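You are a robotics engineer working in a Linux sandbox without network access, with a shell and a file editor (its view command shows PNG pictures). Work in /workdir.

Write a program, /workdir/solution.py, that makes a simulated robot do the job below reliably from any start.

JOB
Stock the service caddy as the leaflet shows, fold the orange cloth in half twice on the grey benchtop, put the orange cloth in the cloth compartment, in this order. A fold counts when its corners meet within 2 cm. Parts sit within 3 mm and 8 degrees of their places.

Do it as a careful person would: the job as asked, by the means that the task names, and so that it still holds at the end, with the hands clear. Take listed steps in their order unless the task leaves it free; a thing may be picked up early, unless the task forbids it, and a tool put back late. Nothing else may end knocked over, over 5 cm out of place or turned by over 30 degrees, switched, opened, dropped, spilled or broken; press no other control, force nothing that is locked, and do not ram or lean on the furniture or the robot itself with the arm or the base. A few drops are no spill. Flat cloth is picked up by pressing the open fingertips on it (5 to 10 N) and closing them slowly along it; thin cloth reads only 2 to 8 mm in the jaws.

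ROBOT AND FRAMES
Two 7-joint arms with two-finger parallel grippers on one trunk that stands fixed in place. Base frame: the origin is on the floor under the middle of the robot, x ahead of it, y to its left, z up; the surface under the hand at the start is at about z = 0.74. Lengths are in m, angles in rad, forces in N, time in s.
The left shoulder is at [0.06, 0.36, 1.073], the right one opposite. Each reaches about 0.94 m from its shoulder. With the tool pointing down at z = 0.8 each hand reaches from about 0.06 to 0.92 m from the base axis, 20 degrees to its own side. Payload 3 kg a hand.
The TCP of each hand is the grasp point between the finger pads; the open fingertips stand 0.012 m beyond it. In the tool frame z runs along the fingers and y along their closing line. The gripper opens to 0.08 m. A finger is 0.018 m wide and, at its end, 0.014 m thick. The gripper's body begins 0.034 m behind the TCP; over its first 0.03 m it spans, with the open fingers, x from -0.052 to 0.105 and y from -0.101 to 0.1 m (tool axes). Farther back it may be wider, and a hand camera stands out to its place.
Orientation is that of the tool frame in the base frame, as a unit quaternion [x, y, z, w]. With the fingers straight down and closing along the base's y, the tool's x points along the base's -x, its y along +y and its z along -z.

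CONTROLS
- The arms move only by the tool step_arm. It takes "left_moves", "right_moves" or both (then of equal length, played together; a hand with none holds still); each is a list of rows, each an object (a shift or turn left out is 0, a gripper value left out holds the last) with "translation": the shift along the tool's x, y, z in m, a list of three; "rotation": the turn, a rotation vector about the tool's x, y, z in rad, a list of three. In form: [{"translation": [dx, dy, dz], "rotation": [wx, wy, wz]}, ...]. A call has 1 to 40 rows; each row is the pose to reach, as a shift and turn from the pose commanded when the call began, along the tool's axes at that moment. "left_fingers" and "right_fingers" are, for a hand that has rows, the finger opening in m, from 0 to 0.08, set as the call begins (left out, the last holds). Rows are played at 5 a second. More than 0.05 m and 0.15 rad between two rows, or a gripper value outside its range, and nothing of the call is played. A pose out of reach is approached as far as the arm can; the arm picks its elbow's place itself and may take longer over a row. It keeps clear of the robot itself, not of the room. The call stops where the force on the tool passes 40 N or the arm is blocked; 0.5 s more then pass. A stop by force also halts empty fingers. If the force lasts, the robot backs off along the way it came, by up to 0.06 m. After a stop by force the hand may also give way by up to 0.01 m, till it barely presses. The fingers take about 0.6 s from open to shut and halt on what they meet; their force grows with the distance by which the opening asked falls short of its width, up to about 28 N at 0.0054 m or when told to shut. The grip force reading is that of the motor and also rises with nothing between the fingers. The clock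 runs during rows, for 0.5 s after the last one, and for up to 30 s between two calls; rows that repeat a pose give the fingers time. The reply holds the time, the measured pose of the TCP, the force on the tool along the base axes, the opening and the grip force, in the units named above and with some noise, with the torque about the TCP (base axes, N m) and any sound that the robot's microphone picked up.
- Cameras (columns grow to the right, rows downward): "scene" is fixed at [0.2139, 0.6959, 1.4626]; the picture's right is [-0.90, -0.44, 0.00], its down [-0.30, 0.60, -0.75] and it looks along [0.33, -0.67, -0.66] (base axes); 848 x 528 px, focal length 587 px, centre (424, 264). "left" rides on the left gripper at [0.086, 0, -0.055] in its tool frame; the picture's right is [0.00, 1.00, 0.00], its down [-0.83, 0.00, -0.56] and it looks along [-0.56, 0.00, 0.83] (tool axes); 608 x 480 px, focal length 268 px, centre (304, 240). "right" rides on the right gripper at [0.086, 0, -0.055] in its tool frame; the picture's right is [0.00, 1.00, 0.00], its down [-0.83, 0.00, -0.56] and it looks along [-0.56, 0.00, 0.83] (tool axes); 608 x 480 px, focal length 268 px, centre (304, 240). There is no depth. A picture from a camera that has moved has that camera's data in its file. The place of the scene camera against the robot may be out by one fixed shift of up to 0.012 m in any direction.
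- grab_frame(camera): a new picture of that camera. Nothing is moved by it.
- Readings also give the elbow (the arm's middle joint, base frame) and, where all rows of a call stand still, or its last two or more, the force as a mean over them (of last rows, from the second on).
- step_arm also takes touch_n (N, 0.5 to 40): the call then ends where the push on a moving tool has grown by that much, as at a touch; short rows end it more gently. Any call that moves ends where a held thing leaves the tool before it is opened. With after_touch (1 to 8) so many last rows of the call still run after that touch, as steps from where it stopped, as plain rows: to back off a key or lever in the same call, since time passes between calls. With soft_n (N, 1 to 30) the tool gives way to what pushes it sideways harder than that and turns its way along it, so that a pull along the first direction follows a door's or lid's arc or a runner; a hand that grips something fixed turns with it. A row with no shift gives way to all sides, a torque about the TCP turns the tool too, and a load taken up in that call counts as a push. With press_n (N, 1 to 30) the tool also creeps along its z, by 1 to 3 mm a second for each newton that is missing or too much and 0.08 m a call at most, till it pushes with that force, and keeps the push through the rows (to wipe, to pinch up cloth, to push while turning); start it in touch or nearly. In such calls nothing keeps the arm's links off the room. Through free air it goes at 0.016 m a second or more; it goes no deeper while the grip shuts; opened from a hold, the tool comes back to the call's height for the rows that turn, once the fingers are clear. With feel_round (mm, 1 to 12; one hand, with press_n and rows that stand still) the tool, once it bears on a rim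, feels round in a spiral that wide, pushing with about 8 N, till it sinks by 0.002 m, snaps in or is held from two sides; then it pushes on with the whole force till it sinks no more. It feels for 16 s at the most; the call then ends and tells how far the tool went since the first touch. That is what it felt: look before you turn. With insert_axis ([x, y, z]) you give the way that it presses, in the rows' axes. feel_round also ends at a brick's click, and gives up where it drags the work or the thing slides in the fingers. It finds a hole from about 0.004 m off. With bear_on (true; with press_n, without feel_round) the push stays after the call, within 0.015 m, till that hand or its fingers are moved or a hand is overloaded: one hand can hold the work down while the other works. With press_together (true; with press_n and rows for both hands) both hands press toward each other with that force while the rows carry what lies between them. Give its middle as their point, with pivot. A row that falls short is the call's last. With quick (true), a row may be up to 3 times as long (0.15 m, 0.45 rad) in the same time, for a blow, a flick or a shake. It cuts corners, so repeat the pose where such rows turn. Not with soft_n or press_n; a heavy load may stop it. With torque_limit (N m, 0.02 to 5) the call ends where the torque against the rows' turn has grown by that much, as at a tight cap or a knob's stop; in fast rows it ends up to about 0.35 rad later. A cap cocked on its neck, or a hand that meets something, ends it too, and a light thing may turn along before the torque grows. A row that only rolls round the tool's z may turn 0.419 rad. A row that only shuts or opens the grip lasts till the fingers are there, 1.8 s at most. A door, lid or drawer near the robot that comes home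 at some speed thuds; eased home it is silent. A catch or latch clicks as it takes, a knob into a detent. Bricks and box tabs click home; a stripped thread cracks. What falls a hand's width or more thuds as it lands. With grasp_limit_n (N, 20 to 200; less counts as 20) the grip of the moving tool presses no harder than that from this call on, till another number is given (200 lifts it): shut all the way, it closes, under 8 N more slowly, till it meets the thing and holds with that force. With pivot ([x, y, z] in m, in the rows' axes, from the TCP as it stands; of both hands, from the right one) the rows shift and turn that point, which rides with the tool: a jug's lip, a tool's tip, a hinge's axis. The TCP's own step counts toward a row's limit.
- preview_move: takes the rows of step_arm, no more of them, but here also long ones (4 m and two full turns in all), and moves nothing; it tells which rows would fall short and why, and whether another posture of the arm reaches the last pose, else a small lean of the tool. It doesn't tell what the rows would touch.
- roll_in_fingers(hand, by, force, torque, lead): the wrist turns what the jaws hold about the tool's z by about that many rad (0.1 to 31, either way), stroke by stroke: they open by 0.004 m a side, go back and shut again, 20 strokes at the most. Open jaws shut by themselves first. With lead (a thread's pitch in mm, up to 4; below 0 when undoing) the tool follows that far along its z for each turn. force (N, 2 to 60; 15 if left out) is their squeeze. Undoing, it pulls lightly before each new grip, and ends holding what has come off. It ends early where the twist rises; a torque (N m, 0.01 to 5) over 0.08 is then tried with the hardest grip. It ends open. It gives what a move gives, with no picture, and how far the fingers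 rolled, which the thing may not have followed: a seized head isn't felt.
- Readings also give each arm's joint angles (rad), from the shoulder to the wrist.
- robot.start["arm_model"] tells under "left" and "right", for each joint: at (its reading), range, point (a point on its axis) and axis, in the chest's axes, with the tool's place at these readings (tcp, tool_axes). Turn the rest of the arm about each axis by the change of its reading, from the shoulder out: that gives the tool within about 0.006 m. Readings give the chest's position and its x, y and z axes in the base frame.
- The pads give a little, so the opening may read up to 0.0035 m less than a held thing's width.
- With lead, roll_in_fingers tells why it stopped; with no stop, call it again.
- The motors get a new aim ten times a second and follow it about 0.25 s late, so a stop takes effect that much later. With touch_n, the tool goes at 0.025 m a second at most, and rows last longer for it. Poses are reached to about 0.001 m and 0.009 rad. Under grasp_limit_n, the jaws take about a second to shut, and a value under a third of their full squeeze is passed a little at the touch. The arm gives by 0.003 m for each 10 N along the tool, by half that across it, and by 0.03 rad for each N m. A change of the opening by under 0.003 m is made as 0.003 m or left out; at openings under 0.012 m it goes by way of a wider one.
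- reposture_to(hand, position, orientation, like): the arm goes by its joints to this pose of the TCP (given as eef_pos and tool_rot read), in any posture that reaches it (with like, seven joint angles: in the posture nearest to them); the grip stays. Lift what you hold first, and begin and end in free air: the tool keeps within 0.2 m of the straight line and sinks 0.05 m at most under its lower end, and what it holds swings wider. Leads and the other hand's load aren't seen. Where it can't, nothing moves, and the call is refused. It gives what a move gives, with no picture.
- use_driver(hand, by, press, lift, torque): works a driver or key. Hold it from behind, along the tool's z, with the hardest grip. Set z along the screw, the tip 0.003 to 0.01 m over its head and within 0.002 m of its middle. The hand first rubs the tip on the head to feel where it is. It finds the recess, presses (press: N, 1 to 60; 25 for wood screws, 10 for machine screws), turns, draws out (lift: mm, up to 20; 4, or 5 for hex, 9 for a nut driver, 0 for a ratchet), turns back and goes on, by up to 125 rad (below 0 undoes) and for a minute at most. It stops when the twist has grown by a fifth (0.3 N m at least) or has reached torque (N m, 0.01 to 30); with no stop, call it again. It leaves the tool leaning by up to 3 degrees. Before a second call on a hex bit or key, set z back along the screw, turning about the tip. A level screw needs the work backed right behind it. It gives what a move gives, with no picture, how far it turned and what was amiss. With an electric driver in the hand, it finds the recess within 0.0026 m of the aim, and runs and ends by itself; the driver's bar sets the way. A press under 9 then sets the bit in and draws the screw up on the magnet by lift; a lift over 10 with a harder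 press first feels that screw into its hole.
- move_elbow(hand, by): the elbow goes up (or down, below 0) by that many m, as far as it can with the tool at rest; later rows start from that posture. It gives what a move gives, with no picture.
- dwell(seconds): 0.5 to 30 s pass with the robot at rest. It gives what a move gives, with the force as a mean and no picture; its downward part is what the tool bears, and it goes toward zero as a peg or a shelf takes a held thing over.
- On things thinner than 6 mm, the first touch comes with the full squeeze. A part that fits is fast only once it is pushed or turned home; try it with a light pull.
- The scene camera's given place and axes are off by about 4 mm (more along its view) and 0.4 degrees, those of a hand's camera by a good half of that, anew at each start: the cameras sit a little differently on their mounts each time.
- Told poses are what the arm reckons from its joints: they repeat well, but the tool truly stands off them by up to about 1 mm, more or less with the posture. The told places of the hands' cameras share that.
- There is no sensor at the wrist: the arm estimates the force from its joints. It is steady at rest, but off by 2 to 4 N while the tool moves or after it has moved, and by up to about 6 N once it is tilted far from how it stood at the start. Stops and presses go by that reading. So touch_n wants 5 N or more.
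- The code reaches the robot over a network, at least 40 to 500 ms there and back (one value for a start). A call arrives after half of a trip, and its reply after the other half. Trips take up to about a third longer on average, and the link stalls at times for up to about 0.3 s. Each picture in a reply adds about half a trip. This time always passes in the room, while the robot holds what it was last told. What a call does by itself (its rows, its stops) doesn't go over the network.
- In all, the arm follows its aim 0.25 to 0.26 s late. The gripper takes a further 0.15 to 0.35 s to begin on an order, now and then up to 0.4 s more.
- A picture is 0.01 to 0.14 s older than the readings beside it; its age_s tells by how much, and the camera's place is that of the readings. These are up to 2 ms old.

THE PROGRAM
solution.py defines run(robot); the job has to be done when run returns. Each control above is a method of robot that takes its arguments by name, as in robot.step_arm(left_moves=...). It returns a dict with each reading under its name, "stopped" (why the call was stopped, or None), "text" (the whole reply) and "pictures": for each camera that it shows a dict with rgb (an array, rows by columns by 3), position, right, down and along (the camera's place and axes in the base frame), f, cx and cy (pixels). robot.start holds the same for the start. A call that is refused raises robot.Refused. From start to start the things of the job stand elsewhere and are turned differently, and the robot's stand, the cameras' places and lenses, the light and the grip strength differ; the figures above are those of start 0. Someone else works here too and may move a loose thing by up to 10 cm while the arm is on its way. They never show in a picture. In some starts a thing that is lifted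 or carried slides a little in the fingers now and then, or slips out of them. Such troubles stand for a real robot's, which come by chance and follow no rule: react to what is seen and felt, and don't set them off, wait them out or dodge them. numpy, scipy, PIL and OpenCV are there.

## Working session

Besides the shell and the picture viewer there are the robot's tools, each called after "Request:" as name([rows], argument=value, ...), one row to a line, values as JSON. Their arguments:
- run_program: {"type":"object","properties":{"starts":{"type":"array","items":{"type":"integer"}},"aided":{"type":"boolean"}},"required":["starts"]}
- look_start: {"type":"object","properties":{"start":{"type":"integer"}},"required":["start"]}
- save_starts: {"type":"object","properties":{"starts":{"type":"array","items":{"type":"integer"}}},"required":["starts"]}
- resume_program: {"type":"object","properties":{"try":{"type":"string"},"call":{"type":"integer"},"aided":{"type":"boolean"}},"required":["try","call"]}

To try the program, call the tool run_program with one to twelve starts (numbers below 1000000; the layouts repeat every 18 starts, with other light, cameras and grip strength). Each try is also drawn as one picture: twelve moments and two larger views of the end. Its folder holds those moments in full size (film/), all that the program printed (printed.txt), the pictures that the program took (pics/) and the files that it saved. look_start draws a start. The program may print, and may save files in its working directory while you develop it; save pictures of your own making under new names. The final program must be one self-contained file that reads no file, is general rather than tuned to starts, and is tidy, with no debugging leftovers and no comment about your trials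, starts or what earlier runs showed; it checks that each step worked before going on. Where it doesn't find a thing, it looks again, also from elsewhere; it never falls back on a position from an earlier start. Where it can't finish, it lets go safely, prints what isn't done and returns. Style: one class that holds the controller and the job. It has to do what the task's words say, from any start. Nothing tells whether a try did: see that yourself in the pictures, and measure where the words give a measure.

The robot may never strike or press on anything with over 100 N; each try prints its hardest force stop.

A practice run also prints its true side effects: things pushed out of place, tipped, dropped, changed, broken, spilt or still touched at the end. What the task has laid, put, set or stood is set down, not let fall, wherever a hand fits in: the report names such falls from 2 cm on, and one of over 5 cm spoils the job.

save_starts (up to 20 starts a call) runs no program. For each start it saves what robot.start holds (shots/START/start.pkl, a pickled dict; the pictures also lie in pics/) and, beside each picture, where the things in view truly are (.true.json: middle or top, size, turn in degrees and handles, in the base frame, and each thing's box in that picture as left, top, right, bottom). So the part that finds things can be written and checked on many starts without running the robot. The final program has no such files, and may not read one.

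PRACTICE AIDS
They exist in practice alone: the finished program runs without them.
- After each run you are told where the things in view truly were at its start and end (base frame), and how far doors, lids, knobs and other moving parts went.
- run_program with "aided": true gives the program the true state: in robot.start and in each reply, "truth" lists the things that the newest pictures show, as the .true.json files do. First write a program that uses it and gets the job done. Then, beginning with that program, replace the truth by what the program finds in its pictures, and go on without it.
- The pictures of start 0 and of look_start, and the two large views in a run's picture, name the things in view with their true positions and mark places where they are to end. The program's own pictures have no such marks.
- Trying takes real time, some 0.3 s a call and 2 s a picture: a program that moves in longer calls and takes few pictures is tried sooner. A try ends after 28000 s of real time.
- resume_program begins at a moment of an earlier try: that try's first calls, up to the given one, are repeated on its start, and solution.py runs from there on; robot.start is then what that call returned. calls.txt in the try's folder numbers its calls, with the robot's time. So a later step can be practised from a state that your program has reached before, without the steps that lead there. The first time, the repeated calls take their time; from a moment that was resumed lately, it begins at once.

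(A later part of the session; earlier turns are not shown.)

```bash
cd /workdir; ls; wc -l src/*.py dev/*.py; cat src/a_head.py src/z_run.py; cat dev/full.py
```

```text
dev
pics
runs
shots
solution.py
src
src_047
start0
   102 src/a_head.py
   239 src/b_geom.py
   401 src/c_see.py
   266 src/d_ctrl.py
   472 src/e_parts.py
   448 src/f_cloth.py
    12 src/z_run.py
    46 dev/base.py
    42 dev/c1.py
    39 dev/cl.py
    27 dev/cs.py
    14 dev/dm.py
    16 dev/draw.py
    35 dev/ev.py
    60 dev/full.py
    18 dev/g1.py
    64 dev/g2.py
    16 dev/g3.py
    88 dev/harness.py
    16 dev/held.py
    16 dev/hg.py
     8 dev/hs.py
  1940 dev/job.py
    10 dev/lf.py
    13 dev/mont.py
     7 dev/pairs.py
    15 dev/pick.py
    18 dev/seat.py
    15 dev/show.py
    13 dev/stops.py
    30 dev/sum.py
    12 dev/t1.py
    36 dev/t2.py
    34 dev/t3.py
    14 dev/t4.py
     8 dev/t5.py
    31 dev/t6.py
    23 dev/t7.py
    31 dev/x1.py
    32 dev/x2.py
    69 dev/x3.py
   140 dev/x4.py
    19 dev/x5.py
    87 dev/y1.py
  5042 total
"""Stock the service caddy, fold the orange cloth twice and lay it into the cloth compartment.

A tool pose is (x, y, z, yaw, pitch, roll) in the base frame. With all angles 0 the fingers
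point down and close along y, and the hand camera is on the robot's side. A positive pitch
leans the fingertips away from the camera. The place of a thing is a 4 x 4 matrix.
"""
import itertools
import math
from types import SimpleNamespace as Bag

import cv2
import numpy as np
from scipy.ndimage import gaussian_filter1d, minimum_filter1d
from scipy.optimize import least_squares
from scipy.spatial.distance import cdist
from scipy.spatial.transform import Rotation

HANDS = ("left", "right")
OTHER = {"left": "right", "right": "left"}
SIDE = {"left": 1.0, "right": -1.0}
SHOULDER = {"left": np.array([0.06, 0.36, 1.073]), "right": np.array([0.06, -0.36, 1.073])}
UP = np.array([0.0, 0.0, 1.0])
FINGERTIP = 0.012
ELBOW_ROOM = 0.03  # the least gap between the two arms
RIGHTING = 0.44  # the pitch at which a fallen part is taken, so that a quarter turn stands it up

BENCH_HEIGHT = 0.74
BENCH_SIZE = (0.58, 0.835)
WALL = 0.303  # from the middle of the bench
LEAFLET_WIDTH, LEAFLET_DEPTH = 0.42, 0.193
LEAFLET_FOOT, LEAFLET_TOP = (0.0, 0.003), (0.153, 0.265)  # (depth, height) of the sheet's edges
CADDY_SIZE = (0.316, 0.2, 0.024)
CADDY_FLOOR, SOCKET_RIM, SOCKET_WALL = 0.004, 0.0205, 0.0036
COMPARTMENT_MIDDLE, COMPARTMENT_SIZE = (-0.059, 0.0), 0.19
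CLOTH_SIDE = 0.291
HALF = 0.144  # its width when it is folded
HEM_INSET = 0.013  # how far from its edges the cloth is pinched
PINCH = 0.04  # the opening with which the fingertips are set on it
CLOTH_PRESS = 6.5
JUT = 0.022  # how far the folded cloth is to stand over the bench's left edge, to be clamped there
CLAMP_GAP = 0.004  # between that edge and the fingertips that clamp it
CLAMP_DEPTH = 0.024  # how deep the hanging square is clamped
TUNE = Bag(side=0.016, lack=0.009, tol=0.006, middle=0.04, across=0, hard=6.5, share=0.58, press=6.5)
# The fingertips' courses as (distance, height), some with the hand's lean as a third number.
DRAW_OUT = ((0.055, 0.36), (0.13, 0.32), (0.3, 0.17), (0.43, 0.03), (0.46, 0.006))  # from where a tip hangs
HANGING = (0.15, 0.32)  # this and the next two from the bench's near edge
COMB = ((-0.025, 0.32), (-0.025, 0.23), (0.01, 0.185), (0.05, 0.14), (0.1, 0.12))
COMB_DOUBLED = ((0.1, 0.18), (-0.025, 0.18), (-0.025, 0.1), (0, 0.08), (0.04, 0.06), (0.1, 0.05), (0.16, 0.04),
                (0.19, 0.025), (0.2, 0.008))
DRAG = ((-0.012, 0.03, -1.3), (-0.04, 0.075, -0.9), (-0.07, 0.1, -0.6))  # this and the next from its left edge
PEEL = ((-0.004, 0.03, -1.3), (0.016, 0.07, -0.8), (0.056, 0.12, -0.3), (0.076, 0.17, 0))
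TURN_OVER = ((-0.11, 0.115, -0.1), (-0.06, 0.07, 0.1), (-0.03, 0.04, 0.2), (-0.01, 0.022, 0.3),
             (-0.01, 0.022, 0.3))  # from the place where the clamped end is to lie
STOW = ((0.26, 0.16, 0), (0.24, 0.1, 0.1), (0.15, 0.07, 0.2), (0.03, 0.055, 0.3), (-0.02, 0.04, 0.3),
        (-0.041, 0.02, 0.3), (-0.04, 0.014, 0.22))  # from the middle of the compartment

LID = 0.010  # tubes and pots have a darker lid; boxes have their label in the upper half
LABEL_FREE = 0.55  # the share of a part's picture that its label leaves to its colour at the least
# Hue (degrees), its tolerance and the least saturation, with the benchtop taken as grey.
COLOURS = {
    "red": (2, 9, 0.40), "brown": (20, 8, 0.28), "orange": (35, 12, 0.42), "yellow": (46.5, 6, 0.45),
    "green": (138, 30, 0.22), "blue": (220, 18, 0.35), "purple": (265, 18, 0.26),
}


def solid(colour, size, bottom, top, bevel=0.0007):
    """An upright prism with blunt edges: a cylinder for one size (diameter), a box for two."""
    def ring(inset):
        if len(size) == 1:
            turn = np.linspace(0, 2 * math.pi, 24, endpoint=False)
            return np.c_[np.cos(turn), np.sin(turn)] * (size[0] / 2 - inset)
        return np.array([[1, 1], [-1, 1], [-1, -1], [1, -1]]) * (np.array(size) / 2 - inset - bevel / 2)

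    levels = ((bevel, bottom), (0, bottom + bevel), (0, top - bevel), (bevel, top))
    points = np.vstack([np.c_[ring(inset), np.full(len(ring(0)), z)] for inset, z in levels])
    return Bag(colour=colour, round=len(size) == 1, size=np.resize(size, 2), ring=ring(0),
               bottom=bottom, top=top, points=points)


def part(name, socket, hold, *solids):
    """A part, its socket's place in the caddy and the height at which it is held."""
    body, key = solids[0], next(s for s in solids if s.colour != "white")
    return Bag(name=name, socket=socket, hold=hold, solids=solids, body=body, key=key, round=body.round,
               bottle=body.round and len(solids) > 1, size=body.size,
               height=solids[-1].top, points=np.vstack([s.points for s in solids]))


# The leaflet's steps, in their order.
PARTS = (
    part("white cleaner bottle", (0.128, 0.0702), 0.050,
         solid("white", [0.028], 0, 0.0613), solid("red", [0.0156], 0.0613, 0.072)),
    part("black battery pack", (0.128, 0.0234), 0.048,
         solid("black", [0.016, 0.030], 0, 0.056), solid("white", [0.007, 0.011], 0.056, 0.0593)),
    part("green screw tube", (0.128, -0.0234), 0.046, solid("green", [0.0218], 0, 0.058)),
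    part("brown oil bottle", (0.128, -0.0702), 0.043,
         solid("brown", [0.025], 0, 0.0495), solid("white", [0.0124], 0.0495, 0.060)),
    part("yellow grease pot", (0.066, 0.0702), 0.036, solid("yellow", [0.0309], 0, 0.040)),
    part("purple fuse box", (0.066, 0.0234), 0.037, solid("purple", [0.018, 0.024], 0, 0.040)),
    part("blue servo tester", (0.066, -0.0234), 0.041,
         solid("blue", [0.017, 0.032], 0, 0.046), solid("black", [0.0097], 0.046, 0.0544)),
    part("red horn box", (0.066, -0.0702), 0.037, solid("red", [0.024, 0.028], 0, 0.042)),
)

    # ------------------------------------------------------------ the job

    def run(self):
        self.survey()
        self.scan()
        for thing in PARTS:
            self.stock(thing)


def run(robot):
    CaddyJob(robot).run()
from cl import *
QC=('lead','pinch_poses','take_cloth','tip_plans','opening_plans','overview','unwind','holds_cloth','abreast','crosswise','hanging_spot','see_compartment')
def OC(job): return np.array(job.spy.truth['orange cloth']['own_corners'])
def rel(job):
    o=OC(job); o=o[np.argsort(o[:,2])]; return str(((o-o[0])[1:]*1000).round().astype(int).tolist()).replace(' ','')+' d%.0f/%.0f'%(1e3*cdist(o[:,:2],o[:,:2]).max(),1e3*cdist(o,o).max())
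def pairs(job):
    o=OC(job); best=min((((0,1),(2,3)),((0,3),(1,2))),key=lambda ps:sum(math.dist(o[a],o[b]) for a,b in ps))
    ps=sorted(best,key=lambda p:-o[p[0],1]); out=[]
    for p in ps:
        a,b=sorted(p,key=lambda i:o[i,2]); out.append(((o[b]-o[a])*1000).round().astype(int).tolist())
    return str(out).replace(' ','')
def closeup(job,hand,c,yaws,tag):
    for yaw in yaws:
        p=next((p for p in [at_ease(hand,viewing(np.r_[c[:2],.742],d,yaw,pt)) for d,pt in ((.15,-.1),(.15,.15),(.18,.2),(.22,.2))] if job.clearance(hand,[p],.08,'cloth')>.015),None)
        if p is None or not job.follow([{hand:shifted(p,UP*.04)},{hand:p}],grips={hand:.08}): continue
        v=job.look(hand); u,w=pixels(v,np.r_[c[:2],.742]).astype(int); job.log('CLOSE',tag,hand,yaw)
        im=np.clip(np.nan_to_num(v.rgb)*170,0,255).astype(np.uint8)[:,:,::-1].copy()
        for q in OC(job): cv2.circle(im,tuple(pixels(v,q).round().astype(int).tolist()),0,(255,0,0),-1)
        im=np.pad(im,((100,100),(100,100),(0,0)))[w+40:w+160,u+20:u+180]
        cv2.imwrite(f'cloth/{tag}{job.spy.n:04d}.jpg',cv2.resize(im[::-1,::-1],None,fx=3,fy=3,interpolation=cv2.INTER_CUBIC))
def fig(o): return 'none' if o is None else 'e%s l%s c%s'%tuple(','.join('%.0f'%(1e3*x) for x in v) for v in (o.excess,o.lack,o.crookedness))
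def instrument(job):
    job.fig=fig
    def pic(hand,tag='s'):
        v=job.robot.grab_frame(camera=hand)['pictures'][hand]['rgb']; cv2.imwrite(f'cloth/{tag}{job.spy.n:04d}.jpg',v[::-1,::-1,::-1])
        T=job.spy.truth.get('orange cloth'); T and job.log('pic',job.pose(hand),T['corners'],T['own_corners'])
    job.spy.pic=pic; last={'m':None}; see=job.see_cloth
    def wrap_(name):
        m=getattr(job,name)
        def g(*a,**k):
            r=m(*a,**k); last['m']=(name,r)
            if name=='stowed' and 'orange cloth' in job.spy.truth:
                T=job.spy.truth['orange cloth']; c=carry(np.linalg.inv(job.caddy),np.array(T['corners']))[:,:2]-COMPARTMENT_MIDDLE
                job.log('#STOWED',r,rel(job),'out %.0f'%(1e3*(np.abs(c).max()-.095))); job.log('corners',c.round(3).tolist()); closeup(job,'right',np.median(OC(job),axis=0),(0,),'e')
            return r
        setattr(job,name,g)
    for n in ('open_cloth','fold_again','stow','stowed'): wrap_(n)
    def see2(*a,**k):
        ring=see(*a,**k)
        if last['m'] and last['m'][1] and job.T and ring is not None:
            n=last['m'][0]
            if n=='open_cloth' and last['m'][1]=='first fold': job.log('#F1',pairs(job),fig(oblong_of(ring,CLOTH_SIDE))); os.rename(f'cloth/{job.spy.n:04d}.png',f'cloth/a{job.spy.n:04d}.png')
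            if n=='fold_again': job.log('#F2',rel(job),fig(oblong_of(ring,HALF))); os.rename(f'cloth/{job.spy.n:04d}.png',f'cloth/b{job.spy.n:04d}.png')
        last['m']=None
        return ring
    job.see_cloth=see2
def start_no(): return int(re.findall(r'start(\d+)',os.getcwd())[0])
def full(robot,cap,repeat=False,**tune):
    vars(TUNE).update(tune)
    job=make(robot,quiet=QC); watch(job); instrument(job); job.spy.cap=cap
    def go():
        job.survey(); job.scan()
        for t in PARTS: job.stock(t)
        job.log('STOCKED',tune)
        job.pack_cloth()
        while repeat: job.pack_cloth()
    guard(job,go)
def again(robot,run,cap=1e9,**tune):
    vars(TUNE).update(tune)
    job=restore(robot,run,QC); instrument(job); job.spy.cap=job.spy.t+cap; job.log('STOCKED'); guard(job,job.pack_cloth)
```

```bash
cd /workdir; cat src/f_cloth.py | head -420
```

```text
    # ------------------------------------------------------------ handling the cloth

    def free_top(self):
        """The corners (near right, far left) of the benchtop between its edges, the leaflet and the caddy."""
        foot = carry(self.leaflet, lattice([0], [-LEAFLET_WIDTH / 2, LEAFLET_WIDTH / 2], [0]))[:, 0].mean()
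        right = carry(self.caddy, rectangle(CADDY_SIZE))[:, 1].max()
        near, left, _ = carry(self.bench, [-BENCH_SIZE[0] / 2, BENCH_SIZE[1] / 2, 0])
        return np.array([near, right]), np.array([min(foot, near + 0.42), left])

    def over(self, spot, height=0.0):
        """The TCP's place when the fingertips are this high over a spot of the bench."""
        return np.r_[spot[:2], self.table + FINGERTIP + height]

    def aloof(self, poses):
        """Poses above these, from which the hands come to them and to which they withdraw."""
        aside = 0.08 * (len(poses) - 1)
        return kept_apart({hand: pose_at(self.over(pose[:2] + [0, SIDE[hand] * aside], 0.16), pose[3])
                           for hand, pose in poses.items()})

    def passable(self, stops, margin=0.005):
        """Whether the hands can go through these poses without coming near the room or each other."""
        for a, b in zip(stops, stops[1:]):
            count = max(steps_between(a[hand], b[hand], 0.03, 0.25) for hand in a)
            tracks = {hand: np.linspace(a[hand], b[hand], count + 1)[1:] for hand in a}
            if any(self.clearance(hand, track, PINCH, "cloth", True) < margin for hand, track in tracks.items()):
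                return False
            if len(a) > 1 and any(arms_gap(dict(zip(tracks, poses))) < 0.02 for poses in zip(*tracks.values())):
                return False
        return True

    def follow(self, stops, step=0.04, **options):
        """Take the hands through a list of poses by hand. True if they arrive."""
        return (self.move({hand: [stop[hand] for stop in stops] for hand in stops[0]}, step, **options)
                and all(self.near(hand, pose, 0.008) for hand, pose in stops[-1].items()))

    def outline(self, views, height=0.002):
        """The outline of the orange patch that the views show at a height over the bench; None if there is none."""
        parts = [carry(self.places[thing.name], thing.points) for thing in PARTS if thing.name in self.stocked]
        views = [without(view, parts) for view in views]
        low, high = self.free_top()
        axes = [np.arange(a, b, 0.001) for a, b in zip(low - [0.02, 0.24], high + [0.1, 0.06])]
        spots = lattice(*axes, [self.table + height])
        shown = np.fmin.reduce([sample(likeness(view, "orange"), pixels(view, spots)) for view in views])
        self.views = views
        return traced(shown.reshape(len(axes[0]), -1) > 0.5, spots[0, :2], 0.001)

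    def unwind(self, hand):
        """Bring an arm whose shoulder has wound up back to the posture it began in."""
        first = np.array(self.robot.start[hand + "_joint angles"])
        for _ in range(2):
            joints = np.array(self.reading[hand + "_joint angles"])
            if (np.abs(joints - first)[:3] < (1.1, 0.6, 1.1)).all():
                return
            try:
                self.reading = self.robot.reposture_to(hand=hand, position=self.reading[hand + "_eef_pos"],
                                                       orientation=self.reading[hand + "_tool_rot"], like=first.tolist())
            except self.robot.Refused:
                self.reading = self.robot.move_elbow(hand=hand, by=0.2)
            self.log("unwound", hand, joints, self.reading[hand + "_joint angles"], self.pose(hand), self.reading["stopped"])

    def overview(self):
        """Pictures of the free benchtop from both hands."""
        low, high = self.free_top()
        goals = {hand: viewing(np.r_[(low + high) / 2 + [0, SIDE[hand] * 0.16], self.table], 0.36, 0, -0.25) for hand in HANDS}
        risen = {hand: shifted(self.pose(hand), UP * max(0, self.table + 0.17 - self.pose(hand)[2])) for hand in HANDS}
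        self.follow([risen, goals], grips={hand: PINCH for hand in HANDS})
        for hand in HANDS:
            if self.pose(hand)[2] > self.table + 0.2:
                self.unwind(hand)
        return [self.look(hand) for hand in HANDS]

    def see_compartment(self):
        """The outline of the cloth as a look down on its compartment shows it; None if it shows none."""
        middle = carry(self.caddy, np.r_[COMPARTMENT_MIDDLE, 0])
        poses = [at_ease("right", viewing(middle, distance, 0, -0.45)) for distance in (0.26, 0.3, 0.35)]
        view = self.view_from("right", poses)
        return None if view is None else self.outline([view], 0.012)

    def see_cloth(self):
        """The outline of the cloth, wherever it lies; None if it is not to be seen."""
        ring = self.outline(self.overview())
        return self.see_compartment() if ring is None else ring

    def pinch_options(self, hand, spot, yaw):
        """The ways to pinch at a spot that the room allows, the best first: upright and with this yaw."""
        reach, found = spot - SHOULDER[hand][:2], []
        for turn, pitch in itertools.product(np.arange(-8, 8) * math.pi / 8, (0, 0.2, 0.4, 0.55, -0.2, -0.35)):
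            pose = tool_pose(hand, tool_place(pose_at(self.over(spot), yaw + turn, pitch)))
            twist = SIDE[hand] * (pose[3] - 0.6 * heading(reach)) + 0.4
            tips = carry(tool_place(pose), np.vstack(fingers(PINCH, np.zeros((1, 3)))))
            if (abs(twist) < 1.9 and self.edge_distance(tips).min() > 0
                    and self.clearance(hand, [pose, shifted(pose, UP * 0.03)], PINCH, "cloth") > 0.008):
                cost = abs(wrap(turn, 0, math.pi)) + 2 * abs(pitch) + 0.3 * abs(twist) + 3 * np.linalg.norm(reach)
                found.append(Bag(hand=hand, pose=pose, cost=cost, balls=hand_balls(hand, pose)))
        return sorted(found, key=lambda option: option.cost)

    def pinch_poses(self, holds):
        """The best poses, by hand, to pinch the cloth at one or two spots; None if there are none."""
        choices = []
        for hands in itertools.permutations(HANDS, len(holds)):
            if sum(SIDE[hand] * spot[1] for hand, (spot, _) in zip(hands, holds)) > -0.04 or len(holds) == 1:
                choices += itertools.product(*[self.pinch_options(hand, *hold) for hand, hold in zip(hands, holds)])
        choices = (choice for choice in sorted(choices, key=lambda options: sum(option.cost for option in options))
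                   if len(choice) == 1 or gap_between(choice[0].balls, choice[1].balls) > ELBOW_ROOM)
        for choice in itertools.islice(choices, 8):
            poses = {option.hand: option.pose for option in choice}
            if self.passable([{hand: self.pose(hand) for hand in poses}, self.aloof(poses), lifted(poses, 0.03)]):
                return poses
        return None

    def pinch(self, poses, opening):
        """Pinch the cloth up with these hands. If one of them misses it, all let go."""
        for hand in set(HANDS) - set(poses):
            self.park(hand)
        taken = self.follow([self.aloof(poses), lifted(poses, 0.03)], grips={hand: opening for hand in poses})
        for hand, pose in poses.items():
            taken = taken and (self.gather(hand, pose, opening) or self.gather(hand, pose, opening + 0.014))
        if not taken:
            self.release(list(poses))
        return taken

    def holds_cloth(self, hand):
        return 0.0005 < self.opening(hand) < 0.015

    def gather(self, hand, pose, opening):
        """Press the open fingertips on the cloth and close them along it. True if they hold it well."""
        if abs(self.opening(hand) - opening) > 0.005:
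            self.move({hand: [shifted(pose, UP * 0.03)]}, 0.015)
            self.grip({hand: opening}, 4)
        self.move({hand: [shifted(pose, UP * 0.003)]}, 0.005, touch_n=10)
        self.grip({hand: opening}, 3, press_n=TUNE.press)
        self.grip({hand: 0}, 2, press_n=TUNE.press)
        if self.reading["stopped"]:
            self.grip({hand: 0})
        return self.holds_cloth(hand) and self.opening(hand) > 0.001

    def release(self, hands, opening=PINCH):
        """Open the fingers, high enough for their tips to clear the bench, and withdraw them."""
        poses = {hand: self.pose(hand) for hand in hands}
        sunk = {hand: self.table + 0.002 - carry(tool_place(pose), np.vstack(fingers(opening, PAD)))[:, 2].min()
                for hand, pose in poses.items()}
        self.move({hand: [shifted(pose, UP * max(0, sunk[hand]))] * 4 for hand, pose in poses.items()},
                  grips={hand: opening for hand in hands})
        low = max(pose[2] for pose in poses.values()) < self.table + 0.12
        self.follow([lifted(poses, 0.025), lifted(poses, 0.05)] + ([self.aloof(poses)] if low else []))

    def lead(self, stops, step=0.025):
        """Take the cloth through a list of poses by hand. True if all these hands arrive with it."""
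        return self.follow(stops, step) and all(self.holds_cloth(hand) for hand in stops[0])

    def keep_hold(self):
        """After a mishap, hang the cloth high from the hand that holds it best. Returns that hand, or None."""
        holder = max(filter(self.holds_cloth, HANDS), key=self.opening, default=None)
        for hand in HANDS:
            if hand != holder and self.opening(hand) < 0.015:
                self.release([hand])
        if holder is not None:
            self.park(OTHER[holder])
            pose = self.pose(holder)
            high = at_ease(holder, pose_at(self.over(pose, 0.41), pose[3]))
            self.follow([{holder: shifted(pose, UP * min(0.1, high[2] - pose[2]))}, {holder: high}], 0.025)
        return holder

    def hang(self, hands, bulk, spot, length, yaw=None, slack=0.03):
        """Peel the held cloth off the bench from over its bulk, till it hangs free over the spot."""
        start = {hand: self.pose(hand) for hand in hands}
        middle = np.mean([pose[:2] for pose in start.values()], axis=0)
        turn = wrap(math.pi / 2 - heading(start["left"] - start["right"])) if len(hands) > 1 else 0.0
        bulk = np.clip(bulk, *[corner + inset for corner, inset in zip(self.free_top(), (0.1, -0.1))])
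        course = np.array([np.r_[middle, 0.02, 0], np.r_[(middle + bulk) / 2, 0.3 * length, 0.2],
                           np.r_[(middle + 3 * bulk) / 4, 0.6 * length, 0.5],
                           np.r_[(bulk + spot) / 2, 0.9 * length, 0.8], np.r_[spot, length, 1]])
        stops = [lifted(start, 0.02)]
        for x, y, height, share in subdivided(course, 3):
            poses = {}
            for hand, pose in start.items():
                goal = SIDE[hand] * np.clip(SIDE[hand] * (pose[3] + turn), -2.0, 0.9) if yaw is None else yaw
                offset = carry(place((x, y, 0), share * turn), np.r_[(pose[:2] - middle) * (1 - slack * share), 0])
                poses[hand] = pose_at(self.over(offset, height), pose[3] + share * (goal - pose[3]),
                                      *pose[4:] * max(0, 1 - 3 * share))
            stops.append(kept_apart(poses))
        return self.lead(stops + stops[-1:] * 6)

    def trail(self, hand, start, way, course):
        """Take the cloth by one hand from a spot this way through a course of (distance, height), and let it go."""
        yaw = -SIDE[hand] * 0.6
        laid = self.lead([{hand: at_ease(hand, pose_at(self.over(start + distance * np.array(way), height), yaw))}
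                          for distance, height in course], 0.02)
        self.release([hand])
        return laid

    def take_cloth(self, plans):
        """Pinch the cloth as the first of these plans that the room allows has it. Returns that plan, or None."""
        for plan in plans:
            poses = self.pinch_poses(plan.holds)
            if poses is not None:
                plan.hands = list(poses)
                self.log("PLAN", plan)
                TUNE.press = TUNE.hard if plan.kind == "middle" else CLOTH_PRESS
                return plan if self.pinch(poses, TUNE.middle if plan.kind == "middle" else PINCH) else None
        return None

    def tip_plans(self, ring, way=(0, 0), inset=0.023):
        """Single spots to pinch: first the tips that are sharp, stick out and lie this way."""
        def merit(tip):
            out = ring[tip[0]] - ring.mean(0)
            return 3 * np.linalg.norm(out) + 5 * out @ way - 0.5 * max(0.0, tip[1] - 1.6) + 0.1 * self.chance.normal()

        indices = [index for index, _ in sorted(tips_of(ring), key=merit, reverse=True)] + list(range(0, len(ring), 30))
        return [Bag(kind="tip", holds=[tip_hold(ring, index, inset)]) for index in indices]

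    def shift_cloth(self):
        """Lift the cloth off whatever it may hide, and heap it up on the freest spot of the bench."""
        ring = self.see_cloth()
        plan = None if ring is None else self.take_cloth(self.tip_plans(ring))
        if plan is None:
            return False
        (hand,), bulk, (low, high) = plan.hands, ring.mean(0), self.free_top()
        spots = block(np.r_[low + 0.13, self.table + 0.02], np.r_[high - [0.1, 0.13], self.table + 0.02], 0.01)
        spot = spots[np.argmax(np.minimum(self.room(spots), np.linalg.norm(spots[:, :2] - bulk, axis=1) - 0.09))]
        if self.hang([hand], bulk, bulk, 0.395, -SIDE[hand] * 0.6) or self.keep_hold():
            start = self.pose(hand)[:2]
            self.trail(hand, start, spot[:2] - start, ((0, 0.45), (1, 0.45), (1, 0.25), (1, 0.05)))
        self.mishap, self.refuted = True, []
        return True

    # ------------------------------------------------------------ opening the cloth

    def opening_plans(self, ring, done):
        """The ways to get on with the cloth after the steps done, the best first.

        Hung from a tip, the cloth trails a corner. Hung taut between two hands and combed, it
        trails a corner or a whole hem. Once it lies flat from a hem to its middle, it can be folded.
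        """
        last, plans = done[-1], []
        openness = signed_area(ring) / CLOTH_SIDE**2
        if last in ("stocking", "mishap") and openness < 0.45:
            return self.tip_plans(ring, self.chance.normal(size=2))
        if last in ("second fold", "stowing"):
            return self.tip_plans(ring, (-1, -1), 0.045)
        hem = near_hem(ring)
        holds = middle_holds(ring, hem) if hem.neat and openness > 0.6 else None
        if holds is not None:
            plans.append(Bag(kind="middle", hem=hem, holds=holds))
        if hem.whole and last not in HANDS and done[-3:] != ["hem"] * 3:
            holds = hem_holds(hem, 0.034 if openness < 0.55 else HEM_INSET)
            inward = hem.along * max(0, 0.014 - self.edge_distance(np.r_[holds[0][0], 0]))
            plans.append(Bag(kind="hem", hem=hem, holds=[(holds[0][0] + inward, holds[0][1]), holds[1]]))
        patience = 2 if openness < 0.5 else 5
        if any(step not in ("pair", "hem") for step in done[-patience:]) and done[-3:] != ["hem"] * 3:
            plans += [Bag(kind="pair", holds=[tip_hold(ring, index) for index in pair])
                      for pair in tip_pairs(ring, (0, SIDE[last] / 10) if last in HANDS else (-1, 0))[:8]]
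        return plans + self.tip_plans(ring)

    def hanging_spot(self, hand):
        """Where the cloth hangs from this hand before it is drawn across the bench."""
        low, high = self.free_top()
        return np.array([max(0.42, low[0] + 0.15), high[1] - 0.04 if hand == "left" else low[1] + 0.05])

    def draw_out(self, hand):
        """Lay the cloth that hangs from one hand across the bench: its lowest corner trails."""
        return self.trail(hand, self.hanging_spot(hand), (0, -SIDE[hand]), ((0, 0.395),) + DRAW_OUT)

    def abreast(self, middle, width, course):
        """Poses for the hands side by side, through a course of (distance from the near edge, height)."""
        edge = self.free_top()[0][0]
        yaws = {hand: self.pose(hand)[3] for hand in HANDS}
        return [kept_apart({hand: pose_at(self.over((edge + distance, middle + SIDE[hand] * width / 2), height), yaws[hand])
                            for hand in HANDS}) for distance, height in course]

    def lay_out(self, bulk, widest):
        """Hang the cloth taut between the hands, comb it over the bench's near edge and lay it down."""
        low, high = self.free_top()
        middle = np.clip(0, low[1] + 0.28, high[1] - 0.24)
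        if not self.hang(HANDS, bulk, np.array([low[0] + HANGING[0], middle]), HANGING[1]):
            return False
        taut = not self.follow(self.abreast(middle, widest, [HANGING]), 0.005, touch_n=7)
        width = self.pose("left")[1] - self.pose("right")[1] - 0.01 * taut
        self.log("#s%.0f" % (1e3 * width))
        if not all(self.holds_cloth(hand) for hand in HANDS):
            return False
        for end in np.arange(0.3, 0.15, -0.01):
            laying = self.abreast(middle, width, ((0.2, 0.12), (min(0.22, end), 0.12), (min(0.27, end), 0.06), (end, 0.008)))
            if self.passable(laying, 0.02):
                break
        if not self.lead(self.abreast(middle, width, (HANGING,) + COMB) + laying):
            return False
        self.release(HANDS)
        return True

    def open_cloth(self, ring, done):
        """Work the cloth open by one step, or fold it if it lies flat. Returns the name of that step."""
        plan, bulk = self.take_cloth(self.opening_plans(ring, done)), ring.mean(0)
        if plan is None:
            return "mishap"
        spots, hand = np.array([spot for spot, _ in plan.holds]), plan.hands[0]
        if plan.kind == "middle":
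            return "first fold" if self.fold_once(spots.mean(0)) else "mishap"
        if plan.kind == "tip":
            hung = self.hang([hand], bulk, self.hanging_spot(hand), 0.395, -SIDE[hand] * 0.6)
            return hand if hung and self.draw_out(hand) else "mishap"
        widest = math.dist(*spots) + CLOTH_SIDE - plan.hem.width if plan.kind == "hem" else 0.38
        return plan.kind if self.lay_out(bulk, widest) else "mishap"

    # ------------------------------------------------------------ folding and stowing the cloth

    def fold_once(self, bulk):
        """Lift the cloth by its middle, comb its halves together and lay them down by the bench's left edge."""
        low, high = self.free_top()
        middle = high[1] + JUT - CLOTH_SIDE / 2
        if not (self.hang(HANDS, bulk, np.array([low[0] + COMB_DOUBLED[0][0], middle]), COMB_DOUBLED[0][1], slack=0.01)
                and self.lead(self.abreast(middle, CLOTH_SIDE - 2 * HEM_INSET - 0.004 - 0.008 * TUNE.across, COMB_DOUBLED), 0.02)):
            return False
        self.release(HANDS)
        return True

    def crosswise(self, start, way, course):
        """Poses for the left hand's fingertips from a spot this way through a course of (distance, height, roll)."""
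        return [{"left": backed(pose_at(np.r_[start + distance * way, self.table + height], heading(square_to(way)), 0, roll),
                                FINGERTIP)} for distance, height, roll in course]

    def clamp(self, corners, share=0.5):
        """Clamp all layers of the folded cloth where it stands over the bench's left edge, with the left hand level.

        share is how far along its left side. Returns the spot of the bench's edge, the way into the cloth
        and the length that is clamped; None if it fails.
        """
        end, way = corners[0] + share * (corners[1] - corners[0]), unit(corners[2] - corners[1])
        leaf = -self.edge_distance(np.r_[end, 0]) - CLAMP_GAP
        self.log("#leaf %.0f" % (1e3 * leaf))
        if not 0.002 < leaf < 0.034:
            return None
        edge, level = end + (leaf + CLAMP_GAP) * way, -math.pi / 2
        approach = self.crosswise(edge, way, ((-0.1, 0.22, -0.8), (-0.065, 0.032, level), (-0.045, 0, level)))
        self.park("right")
        if (self.follow(approach, grips={"left": 0.07})
                and self.follow(self.crosswise(edge, way, [(-CLAMP_GAP, 0, level)] * 2), 0.01, touch_n=12)):
            self.grip({"left": 0})
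            self.log("#w%.1f" % (1e3 * self.opening("left")))
            if self.holds_cloth("left"):
                return Bag(end=end, edge=edge, way=way, leaf=leaf)
        self.grip({"left": 0.07})
        self.follow(approach[::-1])
        return None

    def clamped_length(self, view):
        """How far the cloth reaches in between the left hand's fingers, as the view shows it beside them."""
        spots = carry(self.tool("left"), lattice([-0.02, -0.016, 0.016, 0.02], [0], FINGERTIP - np.arange(0.0005, 0.04, 0.001)))
        return 0.04 * np.mean(sample(likeness(view, "orange"), pixels(view, spots)) > 0.5)

    def fold_again(self, corners):
        """Draw the oblong's left half off the bench and turn it over onto the right half. True if it was let go there."""
        hold = self.clamp(corners, TUNE.share)
        if hold is None or not self.lead(self.crosswise(hold.edge, hold.way, DRAG), 0.015):
            return False
        watching = viewing(np.r_[hold.edge + 0.02 * hold.way, self.table], 0.29, math.pi / 2, 0.2)
        self.travel("right", at_ease("right", watching), 0.08)
        distance, height, roll = DRAG[-1]
        missing = 0.025
        for _ in range(4):
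            distance -= missing
            if not self.lead(self.crosswise(hold.edge, hold.way, [(distance, height, roll)] * 2), 0.01):
                return False
            view = self.look("right")
            ring = self.outline([view])
            if ring is None:
                return False
            near, far = [corner_of(ring, (x, -1)).tip for x in (-0.7, 0.7)]
            missing = min(0.03, self.edge_distance(np.r_[(near + far) / 2, 0]) + JUT - HALF - 0.002)
            self.log("#j%.0f L%.0f" % (1e3 * (JUT - missing), 1e3 * self.clamped_length(view)))
            if missing < 0.005:
                break
        self.park("right")
        way = square_to(unit(near - far))
        target = near + math.dist(hold.end, corners[1]) * square_to(way) - self.clamped_length(view) * way
        if not self.lead(self.crosswise(hold.edge, hold.way, [(-0.03, 0.125, -0.4)]) + self.crosswise(target, way, TURN_OVER), 0.02):
            return False
        self.grip({"left": 0.05}, 4)
        pose = self.pose("left")
        self.move({"left": [backed(pose, 0.03), shifted(backed(pose, 0.05), UP * 0.08)]}, 0.02)
        return True

    def hand_over(self, hold):
        """Hang the clamped square from the left hand, and take it by its side with the right. True if that holds it."""
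        low, high = self.free_top()
        top = pose_at((max(0.42, low[0] + 0.13), min(0.03, high[1] - 0.2), self.table + 0.27), -math.pi / 2, 0.15)
        if not self.lead(self.crosswise(hold.edge, hold.way, PEEL) + [{"left": top}] * 2, 0.02):
            return False
        side = carry(tool_place(top), [CLAMP_DEPTH - HALF / 2, 0, FINGERTIP - hold.leaf + HALF / 2])
        taking = backed(pose_at(side, math.pi / 2, math.pi / 2 - top[4]), FINGERTIP)
        before = pose_at(backed(taking, 0.1)[:3] + [0, -0.05, 0.03], math.pi / 2, 0.6)
        if not (self.follow([{"right": before}, {"right": backed(taking, 0.07)}], grips={"right": 0.08})
                and self.follow([{"right": taking}] * 2, 0.015)):
            return False
        self.grip({"right": 0})
        self.log("#w%.1f" % (1e3 * self.opening("right")))
        if not self.holds_cloth("right"):
            return False
        self.grip({"left": 0.05}, 4)
        self.follow([{"left": shifted(top, UP * 0.04)}, {"left": shifted(top, [0, 0.2, 0.08])}])
        return self.lead([{"right": pose_at(taking[:3], math.pi / 2)}] * 3)

    def stow(self, corners):
        """Trail the square over the caddy's wall into the compartment. True if it was let go there."""
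        hold = self.clamp(corners)
        if hold is None or not self.hand_over(hold):
            return False
        poses = [pose_at(self.over(carry(self.caddy, np.r_[np.add(COMPARTMENT_MIDDLE, (-0.007, distance)), 0]), height),
                         heading(self.caddy[:2, 0]), 0, roll) for distance, height, roll in STOW]
        if not self.lead([{"right": at_ease("right", pose)} for pose in poses], 0.02):
            return False
        self.release(["right"], 0.03)
        return True

    def stowed(self):
        """Whether a look from above shows the cloth as a neat square inside its compartment."""
        ring = self.see_compartment()
        square = None if ring is None else oblong_of(ring, HALF)
        self.log("#in", self.fig(square))
```

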